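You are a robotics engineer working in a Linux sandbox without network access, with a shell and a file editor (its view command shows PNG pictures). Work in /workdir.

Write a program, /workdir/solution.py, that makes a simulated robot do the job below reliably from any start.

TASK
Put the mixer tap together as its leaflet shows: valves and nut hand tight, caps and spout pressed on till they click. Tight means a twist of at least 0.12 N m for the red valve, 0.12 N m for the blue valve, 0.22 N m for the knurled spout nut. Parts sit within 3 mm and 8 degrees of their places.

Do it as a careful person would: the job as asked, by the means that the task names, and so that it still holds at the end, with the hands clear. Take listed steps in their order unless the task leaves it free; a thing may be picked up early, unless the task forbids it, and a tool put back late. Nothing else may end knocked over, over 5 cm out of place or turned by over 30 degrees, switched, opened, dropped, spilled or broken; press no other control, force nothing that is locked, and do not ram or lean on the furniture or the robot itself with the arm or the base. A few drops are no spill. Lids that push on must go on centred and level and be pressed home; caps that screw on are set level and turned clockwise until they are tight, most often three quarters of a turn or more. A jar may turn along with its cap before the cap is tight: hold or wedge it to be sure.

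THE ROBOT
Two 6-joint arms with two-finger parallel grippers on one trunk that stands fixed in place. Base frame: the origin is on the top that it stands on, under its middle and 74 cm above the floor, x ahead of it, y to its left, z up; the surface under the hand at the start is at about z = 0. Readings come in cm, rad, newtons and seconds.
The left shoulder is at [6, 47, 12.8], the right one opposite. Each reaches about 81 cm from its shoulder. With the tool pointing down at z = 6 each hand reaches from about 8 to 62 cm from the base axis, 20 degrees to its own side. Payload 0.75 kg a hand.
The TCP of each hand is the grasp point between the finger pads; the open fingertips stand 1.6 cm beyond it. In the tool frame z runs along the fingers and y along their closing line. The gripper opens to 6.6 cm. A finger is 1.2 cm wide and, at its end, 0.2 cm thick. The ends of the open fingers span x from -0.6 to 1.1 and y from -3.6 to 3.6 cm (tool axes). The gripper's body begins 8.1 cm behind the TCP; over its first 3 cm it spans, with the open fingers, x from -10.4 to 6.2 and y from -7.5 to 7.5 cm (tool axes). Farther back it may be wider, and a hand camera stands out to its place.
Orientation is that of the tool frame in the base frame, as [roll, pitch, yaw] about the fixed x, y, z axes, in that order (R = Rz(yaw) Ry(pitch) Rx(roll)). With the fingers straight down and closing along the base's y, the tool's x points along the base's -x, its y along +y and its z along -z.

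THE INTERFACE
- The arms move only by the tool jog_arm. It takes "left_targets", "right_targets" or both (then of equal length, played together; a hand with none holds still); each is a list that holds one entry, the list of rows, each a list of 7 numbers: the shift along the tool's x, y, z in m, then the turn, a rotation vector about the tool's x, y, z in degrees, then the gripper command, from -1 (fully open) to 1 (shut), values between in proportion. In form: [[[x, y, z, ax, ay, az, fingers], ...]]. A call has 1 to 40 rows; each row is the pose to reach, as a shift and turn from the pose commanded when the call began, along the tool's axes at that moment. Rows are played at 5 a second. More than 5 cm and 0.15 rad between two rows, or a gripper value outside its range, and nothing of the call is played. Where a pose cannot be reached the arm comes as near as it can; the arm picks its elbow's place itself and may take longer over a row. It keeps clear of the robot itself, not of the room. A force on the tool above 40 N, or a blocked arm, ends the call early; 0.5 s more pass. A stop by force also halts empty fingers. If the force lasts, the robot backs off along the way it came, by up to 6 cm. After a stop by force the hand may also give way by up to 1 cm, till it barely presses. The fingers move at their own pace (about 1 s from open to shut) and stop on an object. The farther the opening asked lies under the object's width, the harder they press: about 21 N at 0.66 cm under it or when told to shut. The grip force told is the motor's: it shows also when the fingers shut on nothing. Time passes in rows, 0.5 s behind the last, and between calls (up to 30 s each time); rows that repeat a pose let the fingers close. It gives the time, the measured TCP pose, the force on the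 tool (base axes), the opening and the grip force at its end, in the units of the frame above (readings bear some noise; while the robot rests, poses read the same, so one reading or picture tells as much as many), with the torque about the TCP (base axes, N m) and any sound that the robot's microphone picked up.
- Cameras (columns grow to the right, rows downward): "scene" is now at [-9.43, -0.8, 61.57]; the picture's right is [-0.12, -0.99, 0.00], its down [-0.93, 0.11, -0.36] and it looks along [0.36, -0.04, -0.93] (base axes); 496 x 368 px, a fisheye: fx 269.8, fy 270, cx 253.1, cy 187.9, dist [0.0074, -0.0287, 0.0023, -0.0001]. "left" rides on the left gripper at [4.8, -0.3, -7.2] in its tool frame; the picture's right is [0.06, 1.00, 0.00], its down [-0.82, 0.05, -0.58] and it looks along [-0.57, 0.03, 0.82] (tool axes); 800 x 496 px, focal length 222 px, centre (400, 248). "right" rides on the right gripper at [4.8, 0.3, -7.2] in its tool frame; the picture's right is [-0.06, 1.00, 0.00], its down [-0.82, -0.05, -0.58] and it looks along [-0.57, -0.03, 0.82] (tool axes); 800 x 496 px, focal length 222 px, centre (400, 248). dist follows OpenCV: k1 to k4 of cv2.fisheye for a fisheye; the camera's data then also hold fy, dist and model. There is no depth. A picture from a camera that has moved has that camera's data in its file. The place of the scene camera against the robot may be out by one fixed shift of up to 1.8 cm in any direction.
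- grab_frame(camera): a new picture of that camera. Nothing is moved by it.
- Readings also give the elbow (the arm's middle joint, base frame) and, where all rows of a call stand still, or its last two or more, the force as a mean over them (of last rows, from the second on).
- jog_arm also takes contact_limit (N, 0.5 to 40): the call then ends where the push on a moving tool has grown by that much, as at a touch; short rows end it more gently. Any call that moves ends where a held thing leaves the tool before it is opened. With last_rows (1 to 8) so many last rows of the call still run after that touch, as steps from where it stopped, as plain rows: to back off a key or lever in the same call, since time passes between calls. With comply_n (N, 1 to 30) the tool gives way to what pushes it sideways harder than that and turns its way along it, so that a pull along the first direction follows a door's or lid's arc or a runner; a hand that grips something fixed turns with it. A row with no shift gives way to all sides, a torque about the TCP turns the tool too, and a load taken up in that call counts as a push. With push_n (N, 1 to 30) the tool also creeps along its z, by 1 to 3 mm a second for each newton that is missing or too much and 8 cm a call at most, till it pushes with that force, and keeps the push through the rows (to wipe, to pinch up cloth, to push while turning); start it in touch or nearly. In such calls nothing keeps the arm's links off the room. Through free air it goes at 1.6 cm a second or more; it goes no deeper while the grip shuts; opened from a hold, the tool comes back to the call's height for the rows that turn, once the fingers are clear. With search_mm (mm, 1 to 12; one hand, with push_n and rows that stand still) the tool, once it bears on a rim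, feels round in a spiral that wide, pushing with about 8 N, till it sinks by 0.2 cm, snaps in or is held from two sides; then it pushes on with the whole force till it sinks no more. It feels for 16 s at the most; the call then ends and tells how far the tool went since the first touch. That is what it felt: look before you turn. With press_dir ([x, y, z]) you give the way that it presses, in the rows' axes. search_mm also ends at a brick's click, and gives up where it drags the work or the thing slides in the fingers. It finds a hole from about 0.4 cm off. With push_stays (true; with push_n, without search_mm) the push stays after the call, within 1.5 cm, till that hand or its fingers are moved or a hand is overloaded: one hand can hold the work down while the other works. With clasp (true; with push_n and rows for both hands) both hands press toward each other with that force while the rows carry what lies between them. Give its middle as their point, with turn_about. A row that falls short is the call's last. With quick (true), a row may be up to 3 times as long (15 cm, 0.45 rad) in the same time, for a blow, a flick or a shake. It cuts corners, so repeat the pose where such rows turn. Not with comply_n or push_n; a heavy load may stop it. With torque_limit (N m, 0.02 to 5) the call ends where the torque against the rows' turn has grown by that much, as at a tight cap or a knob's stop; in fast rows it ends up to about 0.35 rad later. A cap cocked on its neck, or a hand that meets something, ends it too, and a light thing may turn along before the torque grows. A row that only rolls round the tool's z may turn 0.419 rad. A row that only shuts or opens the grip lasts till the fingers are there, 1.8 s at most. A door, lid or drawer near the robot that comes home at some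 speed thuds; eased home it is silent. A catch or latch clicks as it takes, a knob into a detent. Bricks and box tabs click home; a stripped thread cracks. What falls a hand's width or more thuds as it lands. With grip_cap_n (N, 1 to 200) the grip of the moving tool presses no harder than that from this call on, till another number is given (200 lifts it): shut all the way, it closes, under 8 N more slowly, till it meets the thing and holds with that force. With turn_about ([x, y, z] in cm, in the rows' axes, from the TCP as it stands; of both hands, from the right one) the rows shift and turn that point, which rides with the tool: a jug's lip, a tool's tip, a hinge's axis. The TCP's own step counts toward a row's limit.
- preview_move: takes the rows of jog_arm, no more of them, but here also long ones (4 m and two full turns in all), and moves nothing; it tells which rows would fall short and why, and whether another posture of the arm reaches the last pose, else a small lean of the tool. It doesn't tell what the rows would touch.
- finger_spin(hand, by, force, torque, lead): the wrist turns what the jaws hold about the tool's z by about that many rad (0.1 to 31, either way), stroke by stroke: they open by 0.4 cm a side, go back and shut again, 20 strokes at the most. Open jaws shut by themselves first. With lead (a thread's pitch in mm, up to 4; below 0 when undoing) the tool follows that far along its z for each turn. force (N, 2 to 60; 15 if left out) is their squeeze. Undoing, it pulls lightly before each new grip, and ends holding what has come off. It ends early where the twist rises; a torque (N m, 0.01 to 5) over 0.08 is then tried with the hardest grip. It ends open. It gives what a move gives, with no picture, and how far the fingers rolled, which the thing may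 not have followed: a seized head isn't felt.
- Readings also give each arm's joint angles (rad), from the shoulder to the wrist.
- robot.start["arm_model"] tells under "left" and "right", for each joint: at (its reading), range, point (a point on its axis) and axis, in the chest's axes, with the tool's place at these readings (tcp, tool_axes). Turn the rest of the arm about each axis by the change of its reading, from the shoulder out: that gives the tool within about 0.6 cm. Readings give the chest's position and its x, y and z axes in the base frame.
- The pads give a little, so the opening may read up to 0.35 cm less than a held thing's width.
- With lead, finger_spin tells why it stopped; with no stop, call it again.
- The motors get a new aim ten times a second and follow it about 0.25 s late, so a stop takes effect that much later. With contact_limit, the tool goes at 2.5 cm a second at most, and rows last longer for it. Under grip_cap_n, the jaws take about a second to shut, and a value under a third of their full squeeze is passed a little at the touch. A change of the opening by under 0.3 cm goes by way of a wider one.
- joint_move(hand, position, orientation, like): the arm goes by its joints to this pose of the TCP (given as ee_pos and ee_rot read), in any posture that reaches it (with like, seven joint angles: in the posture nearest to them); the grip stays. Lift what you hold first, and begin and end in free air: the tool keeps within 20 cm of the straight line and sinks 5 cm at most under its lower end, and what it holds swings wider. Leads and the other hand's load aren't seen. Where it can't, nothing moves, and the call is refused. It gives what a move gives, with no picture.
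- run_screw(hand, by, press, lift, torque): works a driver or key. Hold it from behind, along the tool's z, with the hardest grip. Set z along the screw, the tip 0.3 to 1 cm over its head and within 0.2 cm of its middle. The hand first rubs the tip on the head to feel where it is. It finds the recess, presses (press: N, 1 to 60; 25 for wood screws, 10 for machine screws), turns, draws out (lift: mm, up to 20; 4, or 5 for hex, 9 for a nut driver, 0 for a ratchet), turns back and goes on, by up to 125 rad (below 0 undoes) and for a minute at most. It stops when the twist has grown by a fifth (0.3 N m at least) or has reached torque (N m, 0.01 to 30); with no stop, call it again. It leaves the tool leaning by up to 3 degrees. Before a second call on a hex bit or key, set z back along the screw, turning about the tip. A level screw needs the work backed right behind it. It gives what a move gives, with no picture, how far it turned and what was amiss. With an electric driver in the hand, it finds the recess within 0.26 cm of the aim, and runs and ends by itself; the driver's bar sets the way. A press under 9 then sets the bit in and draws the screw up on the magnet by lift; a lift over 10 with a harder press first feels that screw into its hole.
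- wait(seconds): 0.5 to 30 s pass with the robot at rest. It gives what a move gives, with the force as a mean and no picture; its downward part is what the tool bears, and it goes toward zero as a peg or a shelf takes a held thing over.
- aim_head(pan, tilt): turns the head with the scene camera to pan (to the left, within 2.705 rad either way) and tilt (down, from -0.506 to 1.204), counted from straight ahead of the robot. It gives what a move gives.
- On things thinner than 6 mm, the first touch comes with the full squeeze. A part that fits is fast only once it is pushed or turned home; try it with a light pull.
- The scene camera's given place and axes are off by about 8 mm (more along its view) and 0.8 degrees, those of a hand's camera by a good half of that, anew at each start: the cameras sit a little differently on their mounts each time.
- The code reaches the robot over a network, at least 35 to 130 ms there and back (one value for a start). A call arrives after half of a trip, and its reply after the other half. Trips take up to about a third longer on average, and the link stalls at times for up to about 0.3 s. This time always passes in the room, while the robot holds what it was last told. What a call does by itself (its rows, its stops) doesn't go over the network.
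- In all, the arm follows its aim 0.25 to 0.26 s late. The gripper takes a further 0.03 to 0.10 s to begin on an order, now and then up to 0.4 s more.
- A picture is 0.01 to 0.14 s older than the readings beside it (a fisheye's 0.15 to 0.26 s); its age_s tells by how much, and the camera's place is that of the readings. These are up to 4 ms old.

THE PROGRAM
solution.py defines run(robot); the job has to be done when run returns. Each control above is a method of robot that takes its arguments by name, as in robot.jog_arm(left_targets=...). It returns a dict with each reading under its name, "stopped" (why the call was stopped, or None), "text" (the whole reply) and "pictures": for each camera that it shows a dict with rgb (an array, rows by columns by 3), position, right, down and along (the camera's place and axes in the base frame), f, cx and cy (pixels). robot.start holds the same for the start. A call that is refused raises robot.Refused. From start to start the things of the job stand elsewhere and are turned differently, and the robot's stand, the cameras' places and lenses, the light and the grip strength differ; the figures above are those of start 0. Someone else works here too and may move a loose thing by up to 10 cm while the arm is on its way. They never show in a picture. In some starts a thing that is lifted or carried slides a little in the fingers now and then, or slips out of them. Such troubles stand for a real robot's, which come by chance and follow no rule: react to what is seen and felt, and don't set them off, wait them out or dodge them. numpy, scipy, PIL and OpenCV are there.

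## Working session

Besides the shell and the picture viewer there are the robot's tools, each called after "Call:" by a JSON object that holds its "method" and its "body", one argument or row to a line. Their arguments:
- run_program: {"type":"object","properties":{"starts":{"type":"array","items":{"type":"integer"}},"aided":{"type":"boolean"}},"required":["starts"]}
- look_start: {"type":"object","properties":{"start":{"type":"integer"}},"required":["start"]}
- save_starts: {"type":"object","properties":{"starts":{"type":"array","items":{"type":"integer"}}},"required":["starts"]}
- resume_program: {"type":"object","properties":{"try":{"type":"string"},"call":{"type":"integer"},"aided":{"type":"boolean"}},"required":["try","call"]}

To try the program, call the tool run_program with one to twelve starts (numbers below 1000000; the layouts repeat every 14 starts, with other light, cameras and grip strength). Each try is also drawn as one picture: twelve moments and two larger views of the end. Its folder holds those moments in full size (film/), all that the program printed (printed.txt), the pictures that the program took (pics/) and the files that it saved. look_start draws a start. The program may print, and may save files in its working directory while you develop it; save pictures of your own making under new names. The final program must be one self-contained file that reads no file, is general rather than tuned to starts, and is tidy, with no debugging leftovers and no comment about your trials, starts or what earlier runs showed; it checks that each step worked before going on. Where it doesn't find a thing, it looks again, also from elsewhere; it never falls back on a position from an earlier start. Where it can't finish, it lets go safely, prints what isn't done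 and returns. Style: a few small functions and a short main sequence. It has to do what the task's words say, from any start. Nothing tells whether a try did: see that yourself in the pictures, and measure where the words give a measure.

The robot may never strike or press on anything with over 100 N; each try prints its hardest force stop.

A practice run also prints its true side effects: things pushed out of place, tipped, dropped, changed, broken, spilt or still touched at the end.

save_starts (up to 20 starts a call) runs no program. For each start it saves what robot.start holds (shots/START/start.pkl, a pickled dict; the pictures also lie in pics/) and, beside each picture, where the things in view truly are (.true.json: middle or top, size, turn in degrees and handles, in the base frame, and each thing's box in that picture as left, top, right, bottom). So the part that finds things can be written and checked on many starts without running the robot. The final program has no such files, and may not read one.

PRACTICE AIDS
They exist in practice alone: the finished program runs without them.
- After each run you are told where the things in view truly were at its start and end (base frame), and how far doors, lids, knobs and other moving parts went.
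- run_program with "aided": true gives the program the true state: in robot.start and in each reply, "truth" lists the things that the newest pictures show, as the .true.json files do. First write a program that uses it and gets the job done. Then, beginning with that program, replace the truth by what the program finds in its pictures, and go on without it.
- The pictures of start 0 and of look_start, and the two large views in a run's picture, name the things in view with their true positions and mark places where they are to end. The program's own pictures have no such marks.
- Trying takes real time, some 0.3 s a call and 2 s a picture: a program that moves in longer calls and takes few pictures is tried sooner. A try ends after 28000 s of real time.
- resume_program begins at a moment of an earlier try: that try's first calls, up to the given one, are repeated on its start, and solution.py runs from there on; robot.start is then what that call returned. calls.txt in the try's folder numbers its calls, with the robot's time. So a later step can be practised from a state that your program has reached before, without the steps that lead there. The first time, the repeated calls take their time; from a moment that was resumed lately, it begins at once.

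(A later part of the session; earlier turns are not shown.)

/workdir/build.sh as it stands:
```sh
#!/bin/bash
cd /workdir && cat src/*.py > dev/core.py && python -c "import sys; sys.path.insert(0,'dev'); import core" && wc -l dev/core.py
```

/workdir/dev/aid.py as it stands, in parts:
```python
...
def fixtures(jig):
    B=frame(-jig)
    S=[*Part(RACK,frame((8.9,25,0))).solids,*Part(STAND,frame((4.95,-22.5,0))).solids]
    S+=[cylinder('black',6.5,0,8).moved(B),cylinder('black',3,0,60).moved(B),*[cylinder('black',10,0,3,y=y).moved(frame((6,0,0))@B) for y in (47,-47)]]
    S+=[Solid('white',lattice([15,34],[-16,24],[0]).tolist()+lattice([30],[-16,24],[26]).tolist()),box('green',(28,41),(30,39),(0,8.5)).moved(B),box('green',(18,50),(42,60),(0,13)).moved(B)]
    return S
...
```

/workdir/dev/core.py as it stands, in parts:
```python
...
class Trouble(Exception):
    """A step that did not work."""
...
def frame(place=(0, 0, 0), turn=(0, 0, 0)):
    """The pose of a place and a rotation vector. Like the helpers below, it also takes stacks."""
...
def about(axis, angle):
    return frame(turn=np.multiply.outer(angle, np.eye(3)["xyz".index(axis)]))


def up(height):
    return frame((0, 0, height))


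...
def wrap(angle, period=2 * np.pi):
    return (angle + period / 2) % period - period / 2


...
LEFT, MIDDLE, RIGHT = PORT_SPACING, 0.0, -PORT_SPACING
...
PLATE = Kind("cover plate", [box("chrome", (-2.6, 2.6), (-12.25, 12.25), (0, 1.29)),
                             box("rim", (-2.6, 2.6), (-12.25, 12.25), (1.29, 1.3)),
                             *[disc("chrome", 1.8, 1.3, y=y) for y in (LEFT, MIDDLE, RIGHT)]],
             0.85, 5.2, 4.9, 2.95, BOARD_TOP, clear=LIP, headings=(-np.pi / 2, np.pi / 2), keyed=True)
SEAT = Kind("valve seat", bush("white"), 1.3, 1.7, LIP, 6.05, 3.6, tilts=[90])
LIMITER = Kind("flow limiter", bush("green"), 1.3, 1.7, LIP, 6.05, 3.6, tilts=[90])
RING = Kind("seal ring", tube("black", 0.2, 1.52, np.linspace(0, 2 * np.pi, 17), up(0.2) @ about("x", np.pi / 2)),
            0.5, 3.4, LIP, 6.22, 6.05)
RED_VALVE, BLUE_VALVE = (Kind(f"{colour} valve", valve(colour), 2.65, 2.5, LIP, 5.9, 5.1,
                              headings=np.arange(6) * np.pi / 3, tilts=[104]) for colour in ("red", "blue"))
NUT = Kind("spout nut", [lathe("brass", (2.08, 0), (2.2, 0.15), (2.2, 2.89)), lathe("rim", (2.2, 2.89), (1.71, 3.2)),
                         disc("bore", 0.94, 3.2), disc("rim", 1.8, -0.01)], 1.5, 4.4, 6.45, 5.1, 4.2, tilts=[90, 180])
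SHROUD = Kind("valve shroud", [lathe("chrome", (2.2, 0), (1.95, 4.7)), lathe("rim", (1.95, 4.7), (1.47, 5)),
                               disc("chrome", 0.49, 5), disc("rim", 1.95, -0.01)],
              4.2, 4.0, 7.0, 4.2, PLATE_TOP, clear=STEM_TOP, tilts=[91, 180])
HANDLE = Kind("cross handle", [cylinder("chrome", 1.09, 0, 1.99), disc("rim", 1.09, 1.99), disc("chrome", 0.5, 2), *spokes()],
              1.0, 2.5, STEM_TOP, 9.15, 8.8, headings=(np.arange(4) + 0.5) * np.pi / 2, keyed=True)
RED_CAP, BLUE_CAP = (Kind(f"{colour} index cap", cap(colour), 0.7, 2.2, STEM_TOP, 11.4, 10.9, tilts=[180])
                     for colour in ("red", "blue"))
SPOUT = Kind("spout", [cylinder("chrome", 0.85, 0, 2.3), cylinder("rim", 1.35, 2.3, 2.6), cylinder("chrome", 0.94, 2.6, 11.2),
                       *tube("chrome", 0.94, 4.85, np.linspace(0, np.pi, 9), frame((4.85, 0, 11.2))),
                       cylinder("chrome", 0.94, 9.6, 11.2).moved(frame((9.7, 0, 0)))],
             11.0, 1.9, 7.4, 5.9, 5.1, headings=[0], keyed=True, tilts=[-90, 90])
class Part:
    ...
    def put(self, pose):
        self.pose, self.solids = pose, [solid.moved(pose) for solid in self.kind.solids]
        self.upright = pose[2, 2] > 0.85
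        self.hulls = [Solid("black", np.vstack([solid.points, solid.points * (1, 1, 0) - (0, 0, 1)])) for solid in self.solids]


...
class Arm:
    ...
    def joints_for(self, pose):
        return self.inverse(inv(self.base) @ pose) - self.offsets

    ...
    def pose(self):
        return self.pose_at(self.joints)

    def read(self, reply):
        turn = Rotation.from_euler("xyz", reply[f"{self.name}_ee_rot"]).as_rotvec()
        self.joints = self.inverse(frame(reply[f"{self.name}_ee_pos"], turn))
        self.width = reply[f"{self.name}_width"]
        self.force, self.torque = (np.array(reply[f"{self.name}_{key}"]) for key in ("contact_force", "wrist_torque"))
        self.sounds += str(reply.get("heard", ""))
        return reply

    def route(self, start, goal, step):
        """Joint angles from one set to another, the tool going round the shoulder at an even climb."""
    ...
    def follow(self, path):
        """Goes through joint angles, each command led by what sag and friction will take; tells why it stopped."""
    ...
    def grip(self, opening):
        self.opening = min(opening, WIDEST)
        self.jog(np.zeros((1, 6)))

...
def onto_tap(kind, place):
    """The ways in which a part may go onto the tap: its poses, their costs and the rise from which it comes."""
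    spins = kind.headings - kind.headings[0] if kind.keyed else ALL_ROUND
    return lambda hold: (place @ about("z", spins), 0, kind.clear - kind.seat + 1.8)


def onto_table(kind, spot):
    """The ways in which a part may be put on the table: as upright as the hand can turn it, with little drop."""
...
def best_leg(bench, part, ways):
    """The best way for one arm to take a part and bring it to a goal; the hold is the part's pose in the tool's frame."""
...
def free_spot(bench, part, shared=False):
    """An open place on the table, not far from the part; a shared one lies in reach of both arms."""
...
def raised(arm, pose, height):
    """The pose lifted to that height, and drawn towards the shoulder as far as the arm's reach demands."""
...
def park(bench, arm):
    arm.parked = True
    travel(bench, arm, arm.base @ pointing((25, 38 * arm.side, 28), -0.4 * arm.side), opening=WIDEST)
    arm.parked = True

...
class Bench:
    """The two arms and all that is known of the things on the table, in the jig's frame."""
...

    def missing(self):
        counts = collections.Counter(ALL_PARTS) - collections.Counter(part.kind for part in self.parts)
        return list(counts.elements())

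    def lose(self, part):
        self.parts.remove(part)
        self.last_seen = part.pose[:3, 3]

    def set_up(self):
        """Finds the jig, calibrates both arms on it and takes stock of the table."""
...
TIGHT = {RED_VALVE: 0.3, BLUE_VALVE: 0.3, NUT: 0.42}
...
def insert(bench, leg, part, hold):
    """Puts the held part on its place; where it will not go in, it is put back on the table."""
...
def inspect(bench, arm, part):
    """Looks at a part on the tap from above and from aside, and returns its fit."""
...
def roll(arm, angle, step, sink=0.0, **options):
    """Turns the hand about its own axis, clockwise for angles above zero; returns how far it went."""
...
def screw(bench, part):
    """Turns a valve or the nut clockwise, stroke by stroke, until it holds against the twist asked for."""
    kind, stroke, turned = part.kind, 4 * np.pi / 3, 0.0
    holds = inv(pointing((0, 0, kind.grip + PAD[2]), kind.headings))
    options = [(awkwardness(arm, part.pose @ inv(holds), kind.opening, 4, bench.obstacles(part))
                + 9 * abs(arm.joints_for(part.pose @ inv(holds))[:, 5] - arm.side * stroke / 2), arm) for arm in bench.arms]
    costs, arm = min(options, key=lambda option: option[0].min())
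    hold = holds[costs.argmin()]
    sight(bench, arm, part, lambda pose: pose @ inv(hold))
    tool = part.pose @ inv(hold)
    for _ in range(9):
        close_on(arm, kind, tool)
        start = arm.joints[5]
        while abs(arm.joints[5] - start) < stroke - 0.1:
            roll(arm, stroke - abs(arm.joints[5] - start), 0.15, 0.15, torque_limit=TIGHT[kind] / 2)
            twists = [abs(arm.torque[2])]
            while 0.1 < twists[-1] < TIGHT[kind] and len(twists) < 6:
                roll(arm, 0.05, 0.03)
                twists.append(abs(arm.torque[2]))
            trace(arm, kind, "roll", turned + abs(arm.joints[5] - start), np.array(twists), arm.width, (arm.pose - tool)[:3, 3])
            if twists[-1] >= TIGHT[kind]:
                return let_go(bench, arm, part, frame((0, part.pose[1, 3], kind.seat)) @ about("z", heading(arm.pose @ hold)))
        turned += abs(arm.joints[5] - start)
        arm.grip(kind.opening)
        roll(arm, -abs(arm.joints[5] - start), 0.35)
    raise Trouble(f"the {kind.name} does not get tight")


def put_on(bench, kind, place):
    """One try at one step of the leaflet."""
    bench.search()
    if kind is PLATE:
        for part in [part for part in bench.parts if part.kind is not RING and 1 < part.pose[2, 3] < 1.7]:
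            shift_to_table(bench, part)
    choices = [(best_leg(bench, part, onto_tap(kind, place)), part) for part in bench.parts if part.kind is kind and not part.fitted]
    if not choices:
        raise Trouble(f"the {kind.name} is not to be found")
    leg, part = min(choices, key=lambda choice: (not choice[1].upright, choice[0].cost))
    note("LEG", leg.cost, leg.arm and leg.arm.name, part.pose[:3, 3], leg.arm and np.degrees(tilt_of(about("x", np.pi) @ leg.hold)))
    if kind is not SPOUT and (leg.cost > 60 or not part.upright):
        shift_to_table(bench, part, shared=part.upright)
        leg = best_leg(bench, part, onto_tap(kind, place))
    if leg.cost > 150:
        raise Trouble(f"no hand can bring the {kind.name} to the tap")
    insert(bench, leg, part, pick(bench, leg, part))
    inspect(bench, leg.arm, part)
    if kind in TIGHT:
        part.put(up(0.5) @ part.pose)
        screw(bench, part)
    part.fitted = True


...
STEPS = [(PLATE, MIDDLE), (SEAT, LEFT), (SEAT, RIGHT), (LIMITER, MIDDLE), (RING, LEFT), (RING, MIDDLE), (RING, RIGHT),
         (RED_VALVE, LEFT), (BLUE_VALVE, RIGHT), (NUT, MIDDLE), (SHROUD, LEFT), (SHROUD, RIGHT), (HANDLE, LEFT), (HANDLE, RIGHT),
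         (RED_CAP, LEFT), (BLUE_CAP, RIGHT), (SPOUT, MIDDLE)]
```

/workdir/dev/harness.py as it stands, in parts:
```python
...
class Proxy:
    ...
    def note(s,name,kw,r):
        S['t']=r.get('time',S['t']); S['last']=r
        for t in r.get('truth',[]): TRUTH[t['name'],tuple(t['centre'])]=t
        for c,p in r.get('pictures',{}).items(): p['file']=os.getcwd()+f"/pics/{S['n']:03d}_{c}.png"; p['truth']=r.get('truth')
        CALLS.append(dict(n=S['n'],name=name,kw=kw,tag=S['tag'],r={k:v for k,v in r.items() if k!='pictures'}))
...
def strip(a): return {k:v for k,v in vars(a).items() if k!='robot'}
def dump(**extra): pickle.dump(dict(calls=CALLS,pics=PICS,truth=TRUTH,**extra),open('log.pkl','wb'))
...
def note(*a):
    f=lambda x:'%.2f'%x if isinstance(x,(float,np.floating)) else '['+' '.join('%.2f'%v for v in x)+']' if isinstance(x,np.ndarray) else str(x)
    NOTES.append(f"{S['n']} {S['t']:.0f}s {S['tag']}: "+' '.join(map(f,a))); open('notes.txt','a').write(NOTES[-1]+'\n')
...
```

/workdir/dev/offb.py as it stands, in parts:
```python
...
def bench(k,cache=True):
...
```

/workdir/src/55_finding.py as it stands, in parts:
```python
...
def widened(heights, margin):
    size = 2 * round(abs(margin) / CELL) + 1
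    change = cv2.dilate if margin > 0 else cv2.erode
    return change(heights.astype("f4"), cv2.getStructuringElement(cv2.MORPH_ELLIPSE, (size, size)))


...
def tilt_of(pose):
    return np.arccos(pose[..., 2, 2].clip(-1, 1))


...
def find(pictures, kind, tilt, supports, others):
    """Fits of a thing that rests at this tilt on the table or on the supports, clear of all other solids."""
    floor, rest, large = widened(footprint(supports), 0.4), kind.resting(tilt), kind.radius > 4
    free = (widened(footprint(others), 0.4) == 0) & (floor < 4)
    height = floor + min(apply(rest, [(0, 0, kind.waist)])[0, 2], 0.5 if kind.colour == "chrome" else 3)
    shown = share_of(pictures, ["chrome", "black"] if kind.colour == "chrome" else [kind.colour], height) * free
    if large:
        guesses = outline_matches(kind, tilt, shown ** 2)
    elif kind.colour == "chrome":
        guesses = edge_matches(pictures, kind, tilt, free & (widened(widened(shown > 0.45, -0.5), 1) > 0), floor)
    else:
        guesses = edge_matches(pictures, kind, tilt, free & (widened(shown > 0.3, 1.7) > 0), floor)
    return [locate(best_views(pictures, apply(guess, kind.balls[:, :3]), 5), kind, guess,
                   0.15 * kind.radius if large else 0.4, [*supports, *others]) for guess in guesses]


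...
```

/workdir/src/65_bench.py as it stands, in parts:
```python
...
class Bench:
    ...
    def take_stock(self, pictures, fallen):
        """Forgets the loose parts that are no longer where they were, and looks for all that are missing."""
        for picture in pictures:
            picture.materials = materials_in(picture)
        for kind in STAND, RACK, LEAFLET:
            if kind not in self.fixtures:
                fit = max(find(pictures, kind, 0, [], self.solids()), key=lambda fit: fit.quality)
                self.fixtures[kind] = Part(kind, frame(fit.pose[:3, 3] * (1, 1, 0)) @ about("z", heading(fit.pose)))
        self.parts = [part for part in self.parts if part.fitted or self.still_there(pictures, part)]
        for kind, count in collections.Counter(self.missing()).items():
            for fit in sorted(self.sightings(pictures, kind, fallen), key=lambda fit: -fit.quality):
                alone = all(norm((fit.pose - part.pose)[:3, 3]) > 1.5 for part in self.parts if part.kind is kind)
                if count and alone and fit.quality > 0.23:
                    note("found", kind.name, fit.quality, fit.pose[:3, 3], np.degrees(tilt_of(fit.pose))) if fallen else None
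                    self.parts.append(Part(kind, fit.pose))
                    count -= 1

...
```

View /workdir/tmp/o.png

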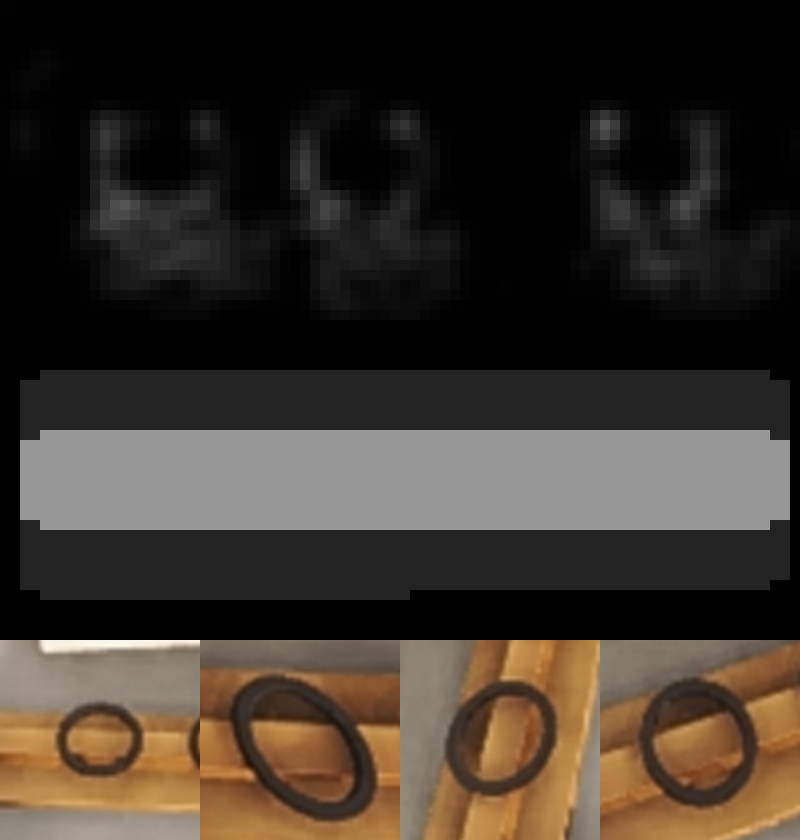

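```bash
cd /workdir; export OMP_NUM_THREADS=1 OPENBLAS_NUM_THREADS=1; python - <<'E'
p='src/55_finding.py'; s=open(p).read()
s=s.replace('''free & (widened(shown > 0.3, 1.7) > 0), floor)''','''free & (widened(shown > min(0.3 * kind.height, 0.3), 1.7) > 0), floor)''')
open(p,'w').write(s)
p='src/65_bench.py'; s=open(p).read()
s=s.replace('''alone and fit.quality > 0.23:''','''alone and fit.quality > (0.23 if kind.colour == "chrome" else 0.28):''')
open(p,'w').write(s)
E
./build.sh; cat > dev/offp.py <<'E'
"""offline: the planner over all steps"""
from offb import *
for k in map(int,sys.argv[1:]):
    b,P=bench(k); out=[]; t0=time.time()
    for kind,y in STEPS:
        place=frame((0,y,kind.seat))@about('z',np.pi*(kind is SPOUT))
        def show(l): return '%s%.0f/%.0f'%(l.arm.name[0],l.cost,np.degrees(tilt_of(about('x',np.pi)@l.hold))) if l.arm else 'none'
        def shift(part,shared=False):
            leg=best_leg(b,part,onto_table(part.kind,free_spot(b,part,shared)))
            s='>%s%s'%(show(leg),leg.goal[:2,3].round() if leg.arm else part.pose[:2,3].round())
            if leg.arm: part.put(leg.goal)
            return s
        s=''
        if kind is PLATE:
            for part in [p for p in b.parts if p.kind is not RING and 1<p.pose[2,3]<1.7]: s+=shift(part)+' '
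        leg,part=min([(best_leg(b,p,onto_tap(kind,place)),p) for p in b.parts if p.kind is kind and not p.fitted],key=lambda c:c[0].cost)
        s+=show(leg)
        if leg.cost>60 and kind is not SPOUT: s+=str(part.pose[:2,3].round())+shift(part,True); leg=best_leg(b,part,onto_tap(kind,place)); s+=' '+show(leg)
        part.put(leg.goal if leg.arm else place); part.fitted=True; out.append(kind.name[-3:]+':'+s)
    print(k,*out,'%.0fs'%(time.time()-t0),flush=True)
E
python dev/offb.py 2 | cut -c1-60; (python dev/offp.py 0 1 2 3 5 6 > tmp/o1.txt 2>&1 &  python dev/offp.py 7 8 11 12 13 > tmp/o2.txt 2>&1; wait); cat tmp/o1.txt tmp/o2.txt
```

```text
1398 dev/core.py
2 59s missing [] err 0.25 clutter 19 [(-29, -35, 3), (-35, 1
0 ate:r1/0 eat:l18/0 eat:r18/10 ter:r18/0 ing:l7/10 ing:l11/10 ing:none[ 9. 19.]>l14/0[-12.   7.] r1/0 lve:l1/0 lve:r0/0 nut:r1/0 oud:l0/0 oud:none[-6. 22.]>l0/0[-14.   8.] r0/0 dle:l0/0 dle:r1/10 cap:r2/18 cap:r0/0 out:r1/0 5s
1 ate:>r0/0[-23.   0.] r1/0 eat:l19/10 eat:none[15. 11.]>l2/18[-11.   4.] r18/0 ter:l20/18 ing:l12/0 ing:l14/10 ing:none[ 9. 19.]>l16/0[-12.   3.] r1/0 lve:l1/0 lve:r4/26 nut:r1/0 oud:l1/0 oud:none[ 0. 23.]>l0/0[-13.   3.] r0/0 dle:l1/0 dle:none[-22.  28.]>l0/0[-22.   9.] r1/0 cap:r3/20 cap:r1/0 out:r1/10 5s
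2 ate:r1/0 eat:r18/0 eat:r18/10 ter:r18/0 ing:l11/0 ing:none[ 9. 19.]>l11/0[-12.  12.] r1/0 ing:none[ 9. 31.]>l11/0[-12.  12.] r1/0 lve:r1/0 lve:r0/0 nut:r0/0 oud:l1/0 oud:r0/0 dle:l1/0 dle:r4/26 cap:r1/10 cap:r1/0 out:r1/0 4s
3 ate:r1/0 eat:l19/10 eat:r20/20 ter:r18/0 ing:l9/0 ing:l13/10 ing:none[ 9. 32.]>l11/0[-18.   0.] r1/0 lve:r2/18 lve:r0/0 nut:r1/0 oud:l0/0 oud:r0/0 dle:l1/0 dle:none[-8. 28.]>l0/0[-15.   7.] r1/0 cap:r3/20 cap:r1/0 out:r1/10 5s
5 ate:r1/0 eat:l18/0 eat:r24/20 ter:l20/20 ing:l13/0 ing:l15/10 ing:none[ 9. 19.]>l14/0[-12.   5.] r1/0 lve:l1/0 lve:r4/26 nut:r1/0 oud:l0/0 oud:none[-3. 19.]>l0/0[-13.   6.] r0/0 dle:l1/0 dle:none[-2. 32.]>l0/0[-13.   6.] r1/0 cap:r3/20 cap:r0/0 out:r1/10 5s
6 ate:r8/20 eat:r19/10 eat:r20/20 ter:l19/10 ing:l6/0 ing:l10/10 ing:none[ 9. 19.]>l9/10[-23.  10.] r1/0 lve:r2/10 lve:r1/0 nut:r1/0 oud:l0/0 oud:r0/0 dle:l0/0 dle:r1/0 cap:r3/10 cap:r1/0 out:r1/0 3s
7 ate:r1/0 eat:r18/10 eat:r18/0 ter:r19/10 ing:l9/0 ing:none[ 9. 25.]>l11/0[-21.   5.] r1/0 ing:none[ 9. 31.]>l12/0[-21.   5.] r1/0 lve:r1/0 lve:r0/0 nut:r0/0 oud:r1/10 oud:none[ 0. 32.]>l0/0[-22.   5.] r0/0 dle:l1/10 dle:r0/0 cap:r1/10 cap:r0/0 out:r1/0 6s
8 ate:r1/0 eat:l18/0 eat:none[15. 17.]>l1/10[-11.   5.] r18/0 ter:r18/10 ing:l4/0 ing:l8/10 ing:none[ 9. 25.]>l11/0[-12.   5.] r1/0 lve:r3/20 lve:r1/0 nut:r1/0 oud:l2/18 oud:none[24. 27.]>l2/10[-13.   6.] r0/0 dle:l1/0 dle:none[17. 26.]>l0/0[-13.   6.] r1/0 cap:r4/20 cap:r1/0 out:r1/10 5s
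11 ate:r1/0 eat:l19/10 eat:r18/10 ter:l19/18 ing:l12/0 ing:l14/10 ing:none[ 9. 19.]>l13/0[-12.   6.] r1/0 lve:r2/18 lve:r1/0 nut:r1/0 oud:l0/0 oud:none[-6. 25.]>l0/0[-15.   7.] r0/0 dle:l1/0 dle:none[14.  7.]>l4/20[-13.   6.] r1/0 cap:r3/20 cap:r0/0 out:r1/10 4s
12 ate:r1/0 eat:l19/10 eat:r19/10 ter:r18/0 ing:l6/0 ing:l12/10 ing:none[ 9. 24.]>l12/0[-12.   2.] r1/0 lve:l1/0 lve:r0/0 nut:r1/0 oud:l0/0 oud:r1/0 dle:l1/0 dle:none[-2. 26.]>l0/0[-13.   6.] r1/0 cap:r3/20 cap:r0/0 out:r1/10 4s
13 ate:r1/0 eat:l19/18 eat:r18/10 ter:l19/18 ing:l9/0 ing:l12/10 ing:none[ 9. 24.]>l10/0[-20.   6.] r1/0 lve:r3/20 lve:r0/0 nut:r1/0 oud:l1/0 oud:r0/0 dle:l1/0 dle:r2/18 cap:r3/20 cap:r1/10 out:r1/10 4s
```

```bash
cd /workdir; cat dev/exp.py | head -60; cat dev/data.py; cat solution.py; ls runs; du -sh runs data; df -h . | tail -1
```

```text
from harness import *
from core import *
rad=np.radians
def setup(robot):
    arms=[Arm(robot,h) for h in ('left','right')]
    for a in arms: a.move(pointing((25,38*a.side,28),-a.side*.4))
    robot.aim_head(pan=0,tilt=1.0)
    f=find_jig(Picture(robot.grab_frame(camera='scene')['pictures']['scene']))
    for a in arms:
        B=a.base=a.first_base=inv(frame([*f.pose[:2,3],0],[0,0,heading(f.pose)])); S['tag']='cal'
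        print('mount',calibrate_mount(a,a.look())); out=[]
        for x,y,z,yaw,lean in ((-4,18,24,-60,0),(-4,8,22,-20,0),(-7,4,15,0,5),(-3,9,14,-80,-5),(0,12,14,-130,0),(-8,12,14,-35,20),(-4,6,16,40,-5),(-3,3,12,-30,-8)):
            P=pointing((x,y*a.side,z),rad(yaw*a.side),rad(lean))
            if not a.reaches(P): P=frame((-3,3*a.side,0))@P
            if not a.reaches(P): out.append('x'); continue
            a.move(P); T=a.pose; g=sight_jig(a.look(),JIG); out.append('-' if g is None else '%.2f/%.2f'%(g.quality,norm(untwist(inv(T)@g.pose@T)[:3])))
        print(*out); a.move(up(12)@a.pose if a.reaches(up(12)@a.pose) else pointing((-10,10*a.side,24),-a.side*.8),rest(a))
    return arms
def rest(a): return a.base@pointing((25,38*a.side,28),-a.side*.4)
def natural(a,p): d=p-apply(a.base,[a.shoulder])[0]; return np.arctan2(d[1],d[0])
def truth(name): return [(np.array(t['centre'])-JIGAT,t) for (n,c),t in TRUTH.items() if name in n]
import sys; sys.path.insert(0,'/workdir/dev')
from probe import *
from sheet import grid
import glob
np.set_printoptions(precision=2,suppress=True,linewidth=200)
def load(run): return pickle.load(open(f'/workdir/runs/{run}/log.pkl','rb'))
def pics(run,tag=None,hand=None):
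    out=[]
    for e in load(run):
        if e['name']=='pic' and (tag is None or e['tag']==tag) and (hand is None or e['hand']==hand):
            p=unpack(e['r']['pictures'][e['hand']]); p['e']=e; p['hand']=e['hand']; out.append(p)
    return out
def save(name,rgb): cv2.imwrite(f'/workdir/tmp/{name}.png',rgb[:,:,::-1])
def zoom(im,x0,y0,x1,y1,k,ticks=20):
    z=cv2.resize(np.ascontiguousarray(im[y0:y1,x0:x1]),None,fx=k,fy=k,interpolation=cv2.INTER_CUBIC)
    if ticks:
        for x in range(-(-x0//ticks)*ticks,x1,ticks):
            X=int((x-x0+.5)*k); cv2.line(z,(X,0),(X,6),(255,0,255),1); cv2.putText(z,str(x),(X-12,18),0,0.35,(255,0,255),1)
        for y in range(-(-y0//ticks)*ticks,y1,ticks):
            Y=int((y-y0+.5)*k); cv2.line(z,(0,Y),(6,Y),(255,0,255),1); cv2.putText(z,str(y),(8,Y+4),0,0.35,(255,0,255),1)
    return z
import os
if os.path.basename(sys.argv[0]) not in ('robot_link.py',):
    for _f in ('a','b','c'):
        if os.path.exists(f'/workdir/tmp/{_f}.png'): os.remove(f'/workdir/tmp/{_f}.png')
import sys; sys.path.insert(0,'/workdir/dev')
from aid import *
SURVEY=[(30,38,25,0,0),(42,32,24,0,12),(39,17,23,-20,15),(31,16,23,-90,0),(27,13,22,0,0),(18,15,22,-5,-5),(19,17,22,-90,0),(13,23,22,-150,0),(15,29,23,0,0),(27,30,24,80,0)]
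NEAR=[(-7,4,15,0,5),(-3,9,14,-80,-5),(0,12,14,-130,0),(-8,12,14,-35,20),(-4,6,16,40,-5),(-3,3,12,-30,-8)]
rng=np.random.default_rng(START)
def far(a):
    for x,y,z,yaw,lean in SURVEY:
        a.move(a.base@pointing((x,y*a.side,z),rad(yaw*a.side),rad(lean))); yield a.look()
def run(robot):
    robot=Proxy(robot); arms=[Arm(robot,h) for h in ('left','right')]; drops=[]
    try:
        for a in arms: a.move(pointing((25,38*a.side,28),-a.side*.4))
        robot.aim_head(pan=0,tilt=1.0); sc=Picture(robot.grab_frame(camera='scene')['pictures']['scene']); f=find_jig(sc)
        for a in arms:
            B=a.base=a.first_base=inv(frame([*f.pose[:2,3],0],[0,0,heading(f.pose)])); S['tag']='mount'
            calibrate_mount(a,a.look()); S['tag']='survey'
            for p in far(a): sight_jig(p,JIG)
            a.move(pointing((-10,10*a.side,24),-a.side*.8))
            for x,y,z,yaw,lean in NEAR:
                P=pointing((x,y*a.side,z),rad(yaw*a.side),rad(lean))
                if not a.reaches(P): P=frame((-3,3*a.side,0))@P
                if a.reaches(P): a.move(P); sight_jig(a.look(),JIG)
            a.move(pointing((-10,14*a.side,24),-a.side*.8),rest(a))
        if START%14 in (3,11): pickle.dump(TRUTH,open(f'/workdir/tmp/truth{START%14}.pkl','wb'))
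        b=Bench(arms,START); b.fixtures=[s for s in b.fixtures if MATERIALS[s.material]!='white']+[Solid('white',lattice([18,34],[-16,24],[0]).tolist()+lattice([32],[-16,24],[26]).tolist())]
        for kind in [RED_VALVE,SHROUD,NUT,HANDLE,BLUE_CAP,SEAT if START%2 else LIMITER,RING]+[SPOUT]*(START%4==1):
            S['tag']='drop '+kind.name; p=[p for p in b.parts if p.kind is kind][0]
            spot=p.pose[:3,3]*rng.uniform(.45,1)*(1,1,0)+(0,0,kind.clear+1.5)
            leg=best_leg(b,p,frame(spot),False)
            if leg.cost>100: note('skip',leg.cost); continue
            try:
                hold=pick(b,leg,p); a=leg.arm; travel(b,a,leg.goal@inv(hold),p,hold); a.grip(WIDEST); robot.wait(seconds=2)
            except Trouble as e: note(e); leg.arm.grip(WIDEST)
            T=[t for t in leg.arm.look().truth if KINDS.get(t['name']) is kind]; b.parts.remove(p)
            if T:
                t=min(T,key=lambda t:norm(np.array(t['centre'])-JIGAT-spot)); c=np.array(t['centre'])-JIGAT; note('from',spot,'to',c,t['tilt'],t['foot_top_z'])
                b.fixtures.append(cylinder('black',2.5,0,t['foot_top_z'][1]).moved(frame(c*(1,1,0))))
        for a in arms: park(b,a)
        S['tag']='again'
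        for a in arms: list(far(a)); a.move(rest(a))
        S['tag']='end'; robot.grab_frame(camera='scene')
    except Exception as e: print(traceback.format_exc()[-400:])
    finally: dump(arms=[strip(a) for a in arms],scene=sc.data)
003_start0
004_start0
005_start0
005_start1
005_start2
006_start0
006_start10
006_start2
006_start3
006_start4
006_start7
007_start0
008_start11
008_start13
008_start3
008_start8
009_start11
009_start13
009_start3
009_start8
010_start0
010_start1
010_start10
010_start12
010_start13
010_start2
010_start4
010_start5
010_start6
010_start7
010_start8
010_start9
011_start12
011_start4
011_start9
012_start13
012_start4
013_start13
013_start2
013_start4
013_start7
014_start0
014_start2
014_start4
014_start5
014_start7
014_start9
015_start0
015_start1
015_start10
015_start11
015_start12
015_start13
015_start2
015_start3
015_start5
015_start6
015_start7
015_start8
771M	runs
487M	data
/dev/vda        252G  3.2G   79G   4% /
```

```bash
cd /workdir; export OMP_NUM_THREADS=1 OPENBLAS_NUM_THREADS=1; python - <<'E'
p='src/80_assembly.py'; s=open(p).read()
a=s.index('    inspect(bench, leg.arm, part)\n    if kind in TIGHT:')
s=s[:a]+'''    inspect(bench, leg.arm, part)
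    part.put(up(0.5 * (kind in TIGHT)) @ part.pose)
    part.fitted = True
'''
s=s.replace('''        while abs(arm.joints[5] - start) < stroke - 0.1:
            roll(''','''        for _ in range(8):
            if abs(arm.joints[5] - start) > stroke - 0.1:
                break
            roll(''')
open(p,'w').write(s)
p='src/65_bench.py'; s=open(p).read()
s=s.replace('''    def missing(self):''','''    def fitted(self, kind, y):
        return next((part for part in self.parts if part.fitted and part.kind is kind and abs(part.pose[1, 3] - y) < 2), None)

    def missing(self):''')
open(p,'w').write(s)
open('src/90_main.py','w').write('''

# ---------------------------------------------------------------- the job

STEPS = [(PLATE, MIDDLE), (SEAT, LEFT), (SEAT, RIGHT), (LIMITER, MIDDLE), (RING, LEFT), (RING, MIDDLE), (RING, RIGHT),
         (RED_VALVE, LEFT), (BLUE_VALVE, RIGHT), (NUT, MIDDLE), (SHROUD, LEFT), (SHROUD, RIGHT), (HANDLE, LEFT), (HANDLE, RIGHT),
         (RED_CAP, LEFT), (BLUE_CAP, RIGHT), (SPOUT, MIDDLE)]


def recover(bench):
    """Frees the hands after a mishap."""
    for arm in bench.arms:
        if not arm.parked:
            arm.grip(arm.width + 1.2)
            if bench.in_hand in bench.parts:
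                bench.lose(bench.in_hand)
                bench.last_seen, bench.in_hand = arm.pose[:3, 3], None
            arm.follow(arm.route(arm.joints, arm.joints_for(raised(arm, arm.pose, arm.pose[2, 3] + 6)), 1.5))


def do_step(bench, kind, y):
    note("STEP", kind.name, y)
    for _ in range(8):
        try:
            if not bench.fitted(kind, y):
                put_on(bench, kind, frame((0, y, kind.seat)) @ about("z", np.pi * (kind is SPOUT)))
            if kind in TIGHT:
                screw(bench, bench.fitted(kind, y))
            return
        except Trouble as trouble:
            print(f"Trying again: {trouble}.")
            note("TROUBLE", trouble)
            recover(bench)
    raise Trouble(f"the {kind.name} could not be fitted")


def run(robot):
    bench, steps = Bench(robot), list(STEPS)
    try:
        bench.set_up()
        while steps:
            do_step(bench, *steps[0])
            steps.pop(0)
        for arm in bench.arms:
            park(bench, arm)
        print("The tap is put together.")
    except (Trouble, robot.Refused) as trouble:
        recover(bench)
        print(f"Stopped: {trouble}. Not done: {', '.join(kind.name for kind, _ in steps) or 'parking the arms'}.")
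''')
open('dev/wrap.py','w').write('''"""dev only: runs core with logging"""
from harness import *
from core import *
KINDS={'cover plate':PLATE,'valve seat':SEAT,'flow limiter':LIMITER,'seal ring':RING,'red valve':RED_VALVE,'blue valve':BLUE_VALVE,'knurled spout nut':NUT,'valve shroud':SHROUD,'cross handle':HANDLE,'red index cap':RED_CAP,'blue index cap':BLUE_CAP,'swan neck spout':SPOUT}
B=[]
def trace(arm,kind,label,*values,picture=None):
    T=[t for t in S['last'].get('truth',[]) if KINDS.get(t['name']) is kind]; extra=()
    if T:
        t=min(T,key=lambda t:norm((np.array(t['centre'])-JIGAT-arm.pose[:3,3])[:2])); c=np.array(t['centre'])-JIGAT
        extra='| true',np.array([c[0],wrap(c[1],9),t['foot_top_z'][0]]),'tilt',t['tilt'],'yaw',t['yaw']
    note(label,*values,*extra)
C.trace=trace
_note=C.note
def note2(*a):
    if a[0]=='STEP': S['tag']=a[1].split()[-1]+'%+d'%a[2]; save()
    _note(*a)
C.note=note2
_init=C.Bench.__init__
def init(s,r): _init(s,r); B.append(s)
C.Bench.__init__=init
STATES=[]
def save():
    b=B[0]; STATES.append(dict(n=S['n'],tag=S['tag'],parts=[(p.kind.name,p.pose,p.fitted) for p in b.parts],fixtures=[(p.kind.name,p.pose) for p in b.fixtures.values()],clutter=b.clutter,arms=copy.deepcopy([{**strip(a)} for a in b.arms])))
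    dump(arms=[strip(a) for a in b.arms],states=STATES)
def run(robot):
    robot=Proxy(robot); S['tag']='survey'
    try: C.run(robot)
    except Exception: print(traceback.format_exc()[-700:]); note(traceback.format_exc())
    finally: S['tag']='end'; save()
''')
open('solution.py','w').write('''import sys; sys.path.insert(0,'/workdir/dev')
from wrap import run
''')
E
./build.sh; python -m pyflakes dev/core.py 2>/dev/null | grep -v "note\|trace"; python -c "
import solution"; grep -n "def recover\|^STEPS" dev/core.py
```

```text
1434 dev/core.py
1390:STEPS = [(PLATE, MIDDLE), (SEAT, LEFT), (SEAT, RIGHT), (LIMITER, MIDDLE), (RING, LEFT), (RING, MIDDLE), (RING, RIGHT),
1395:def recover(bench):
```

Call:
{"method": "run_program", "body": {
  "starts": [0,2,10],
  "aided": true
}}

```text
start 0: the simulator could not run this start; take another

start 2: the simulator could not run this start; take another

start 10: the simulator could not run this start; take another
```

```bash
cd /workdir; ls -lt runs | head -5; ls -la runs/016* 2>/dev/null | head -30; free -m; ps aux --sort=-%mem | head -5 | cut -c1-200
```

```text
total 236
drwxr-xr-x 4 agent agent 4096 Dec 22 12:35 015_start0
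drwxr-xr-x 4 agent agent 4096 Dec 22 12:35 015_start5
drwxr-xr-x 4 agent agent 4096 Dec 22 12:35 015_start3
drwxr-xr-x 4 agent agent 4096 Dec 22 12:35 015_start13
               total        used        free      shared  buff/cache   available
Mem:            3984         346        3387          13         476        3637
Swap:              0           0           0
USER       PID %CPU %MEM    VSZ   RSS TTY      STAT START   TIME COMMAND
root         1  0.5  0.3  66268 13576 ?        S<Ll 12:20   0:24 /process_api --firecracker-init --addr 0.0.0.0:2024 --max-ws-buffer-size 32768 --block-local-connections --log-vsock-port 5002 --contro
agent      791  0.0  0.1   5996  4972 ?        Ss   12:21   0:00 bash /dev/fd/3
agent     2242  0.0  0.1   7112  4236 ?        R    13:29   0:00 ps aux --sort=-%mem
```

Call:
{"method": "run_program", "body": {
  "starts": [1,7,12],
  "aided": true
}}

```text
start 1: the program ran to its end; ended at 1054 s after 697 calls; force stops 0; side effects: none; picture: runs/017_start1/film.png
truly, at the start (base frame, cm): cover plate middle [16.2, -14.2, 0.7], turned 162.0 degrees; valve seat middle [53.2, 6.8, 0.7], turned 165.0 degrees; seal ring middle [47.2, 27.2, 1.7], turned -90.0 degrees; valve seat middle [62.4, 30.4, 0.7], turned 131.0 degrees; seal ring middle [47.2, 21.0, 1.7], turned -90.0 degrees; flow limiter middle [47.3, 3.0, 0.7], turned 166.0 degrees; seal ring middle [47.2, 14.8, 1.7], turned -90.0 degrees; valve shroud middle [25.4, 21.1, 2.5], turned 59.0 degrees; cross handle middle [26.2, 9.3, 1.0], turned 77.0 degrees; valve shroud middle [38.5, 19.0, 2.5], turned -120.0 degrees; cross handle middle [16.7, 24.6, 1.0], turned -49.0 degrees; red valve middle [11.7, -12.1, 4.6], turned -139.0 degrees; red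 index cap middle [29.0, -35.8, 0.6], turned -32.0 degrees; blue valve middle [49.2, -1.7, 3.3], turned -108.0 degrees; blue index cap middle [47.5, -13.4, 0.6], turned -92.0 degrees; knurled spout nut middle [40.1, -40.9, 1.6], turned -4.0 degrees
truly, at the end (base frame, cm): cover plate middle [38.3, -4.0, 3.1], turned -90.0 degrees; valve seat middle [38.2, -13.0, 4.3], turned 88.0 degrees; seal ring middle [38.2, 5.1, 6.3], turned -151.0 degrees; seal ring middle [38.2, -3.9, 6.3], turned 15.0 degrees; flow limiter middle [38.2, -4.0, 4.3], turned 171.0 degrees; seal ring middle [38.2, -13.0, 6.3], turned -166.0 degrees; valve shroud middle [25.4, 21.1, 2.5], turned 59.0 degrees; cross handle middle [26.2, 9.3, 1.0], turned 77.0 degrees; valve shroud middle [38.5, 19.0, 2.5], turned -120.0 degrees; cross handle middle [16.7, 24.6, 1.0], turned -49.0 degrees; red valve middle [38.2, 5.0, 8.4], turned -89.0 degrees; red index cap middle [29.0, -35.8, 0.6], turned -32.0 degrees; blue valve middle [49.4, -1.8, 3.3], turned -122.0 degrees; blue index cap middle [47.5, -13.4, 0.6], turned -92.0 degrees; knurled spout nut middle [40.1, -40.9, 1.6], turned -4.0 degrees; swan neck spout middle [47.9, -26.5, 9.1], turned 90.0 degrees
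Trying again: the seal ring did not go in.
Trying again: the fingers missed the blue valve.
Trying again: the fingers missed the blue valve.
Trying again: the fingers missed the blue valve.
Trying again: the fingers missed the blue valve.
Trying again: the fingers missed the blue valve.
Trying again: the fingers missed the blue valve.
Trying again: the fingers missed the blue valve.
Trying again: the fingers missed the blue valve.
Stopped: the blue valve could not be fitted. Not done: blue valve, spout nut, valve shroud, valve shroud, cross handle, cross handle, red index cap, blue index cap, spout.

start 7: the program ran to its end; ended at 1191 s after 780 calls; force stops 0; side effects: none; picture: runs/017_start7/film.png
truly, at the start (base frame, cm): cover plate middle [14.9, -14.1, 0.7], turned 120.0 degrees; valve seat middle [42.5, -24.4, 0.7], turned -47.0 degrees; valve seat middle [42.9, -6.7, 0.7], turned -170.0 degrees; seal ring middle [42.2, 16.0, 1.7], turned -90.0 degrees; flow limiter middle [49.1, -4.9, 0.7], turned 25.0 degrees; seal ring middle [41.8, 10.0, 1.7], turned -86.0 degrees; valve shroud middle [9.0, 6.2, 2.5], turned 121.0 degrees; cross handle middle [19.5, 3.1, 1.0], turned -4.0 degrees; valve shroud middle [33.7, 22.9, 2.5], turned -138.0 degrees; cross handle middle [50.1, 28.3, 1.0], turned 118.0 degrees; red valve middle [12.5, -31.3, 3.3], turned 108.0 degrees; red index cap middle [30.0, -37.9, 0.6], turned -18.0 degrees; blue valve middle [18.5, -27.3, 3.3], turned 10.0 degrees; blue index cap middle [7.4, -31.8, 0.6], turned -160.0 degrees; knurled spout nut middle [48.5, -41.8, 1.6], turned 8.0 degrees; swan neck spout middle [42.9, -31.5, 9.1], turned 90.0 degrees
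truly, at the end (base frame, cm): cover plate middle [33.2, -9.1, 3.1], turned 90.0 degrees; valve shroud middle [33.2, 0.1, 6.3], turned 121.0 degrees; cross handle middle [33.2, -18.1, 9.8], turned 1.0 degrees; valve shroud middle [33.2, -18.0, 6.3], turned 148.0 degrees; cross handle middle [33.2, 0.0, 9.8], turned 86.0 degrees; red valve middle [33.2, 0.0, 8.4], turned 108.0 degrees; red index cap middle [33.2, 0.0, 11.5], turned -33.0 degrees; blue index cap middle [33.2, -18.0, 11.5], turned 170.0 degrees; knurled spout nut middle [33.2, -9.0, 5.7], turned 76.0 degrees; swan neck spout middle [28.5, -8.9, 13.7], turned -91.0 degrees; long peg middle [35.2, 44.4, 6.7], turned -90.0 degrees; short peg middle [25.2, 44.4, 4.4], turned -90.0 degrees; short peg middle [30.2, 44.4, 4.4], turned -90.0 degrees; short peg middle [20.2, 44.4, 4.4], turned -90.0 degrees; long peg middle [35.2, 49.2, 6.7], turned -90.0 degrees; short peg middle [25.2, 49.2, 4.4], turned -90.0 degrees
Trying again: the blue valve is not where it was.
Trying again: the blue valve has been turned over.
The tap is put together.

start 12: the program ran to its end; ended at 1378 s after 895 calls; force stops 0; side effects: none; picture: runs/017_start12/film.png
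truly, at the start (base frame, cm): cover plate middle [25.6, -5.2, 0.7], turned -93.0 degrees; valve seat middle [50.3, -6.1, 0.7], turned 87.0 degrees; seal ring middle [46.8, 27.8, 1.7], turned -79.0 degrees; valve seat middle [46.3, 1.6, 0.7], turned 98.0 degrees; seal ring middle [47.1, 20.3, 1.7], turned -95.0 degrees; flow limiter middle [49.2, -18.9, 0.7], turned -173.0 degrees; seal ring middle [46.8, 14.5, 1.7], turned -94.0 degrees; valve shroud middle [26.3, 16.5, 2.5], turned -163.0 degrees; cross handle middle [20.7, 25.3, 1.0], turned 98.0 degrees; valve shroud middle [13.2, 8.3, 2.5], turned 11.0 degrees; cross handle middle [36.0, 22.2, 1.0], turned -25.0 degrees; red valve middle [18.2, 1.8, 3.3], turned 73.0 degrees; red index cap middle [33.2, -39.1, 0.6], turned 117.0 degrees; blue valve middle [41.2, -36.4, 3.3], turned -131.0 degrees; blue index cap middle [25.2, -45.3, 0.6], turned -46.0 degrees; knurled spout nut middle [11.9, -12.1, 1.6], turned -85.0 degrees
truly, at the end (base frame, cm): cover plate middle [38.1, -4.1, 3.1], turned -90.0 degrees; valve shroud middle [38.2, 5.1, 6.3], turned 134.0 degrees; cross handle middle [38.1, 5.0, 9.8], turned -1.0 degrees; valve shroud middle [38.3, -12.9, 6.3], turned -61.0 degrees; cross handle middle [38.2, -13.0, 9.8], turned -90.0 degrees; red index cap middle [38.2, 5.0, 11.5], turned -24.0 degrees; blue index cap middle [38.2, -13.0, 11.5], turned -1.0 degrees; knurled spout nut middle [38.2, -4.0, 5.7], turned -125.0 degrees; swan neck spout middle [33.5, -4.0, 13.7], turned -90.0 degrees; short peg middle [25.2, 49.4, 4.4], turned -90.0 degrees; short peg middle [30.2, 49.4, 4.4], turned -90.0 degrees; peg tip middle [25.2, 36.5, 1.0], turned -90.0 degrees; peg tip middle [25.2, 42.5, 1.0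], turned -90.0 degrees; short peg middle [35.2, 49.4, 4.4], turned -90.0 degrees; short peg middle [25.2, 54.2, 4.4], turned -90.0 degrees; long peg middle [40.2, 49.4, 6.7], turned -90.0 degrees
Trying again: the hand does not get down to the valve seat.
Trying again: the valve shroud did not go in.
Trying again: the red index cap did not go in.
The tap is put together.
```

View /workdir/runs/017_start7/film.png

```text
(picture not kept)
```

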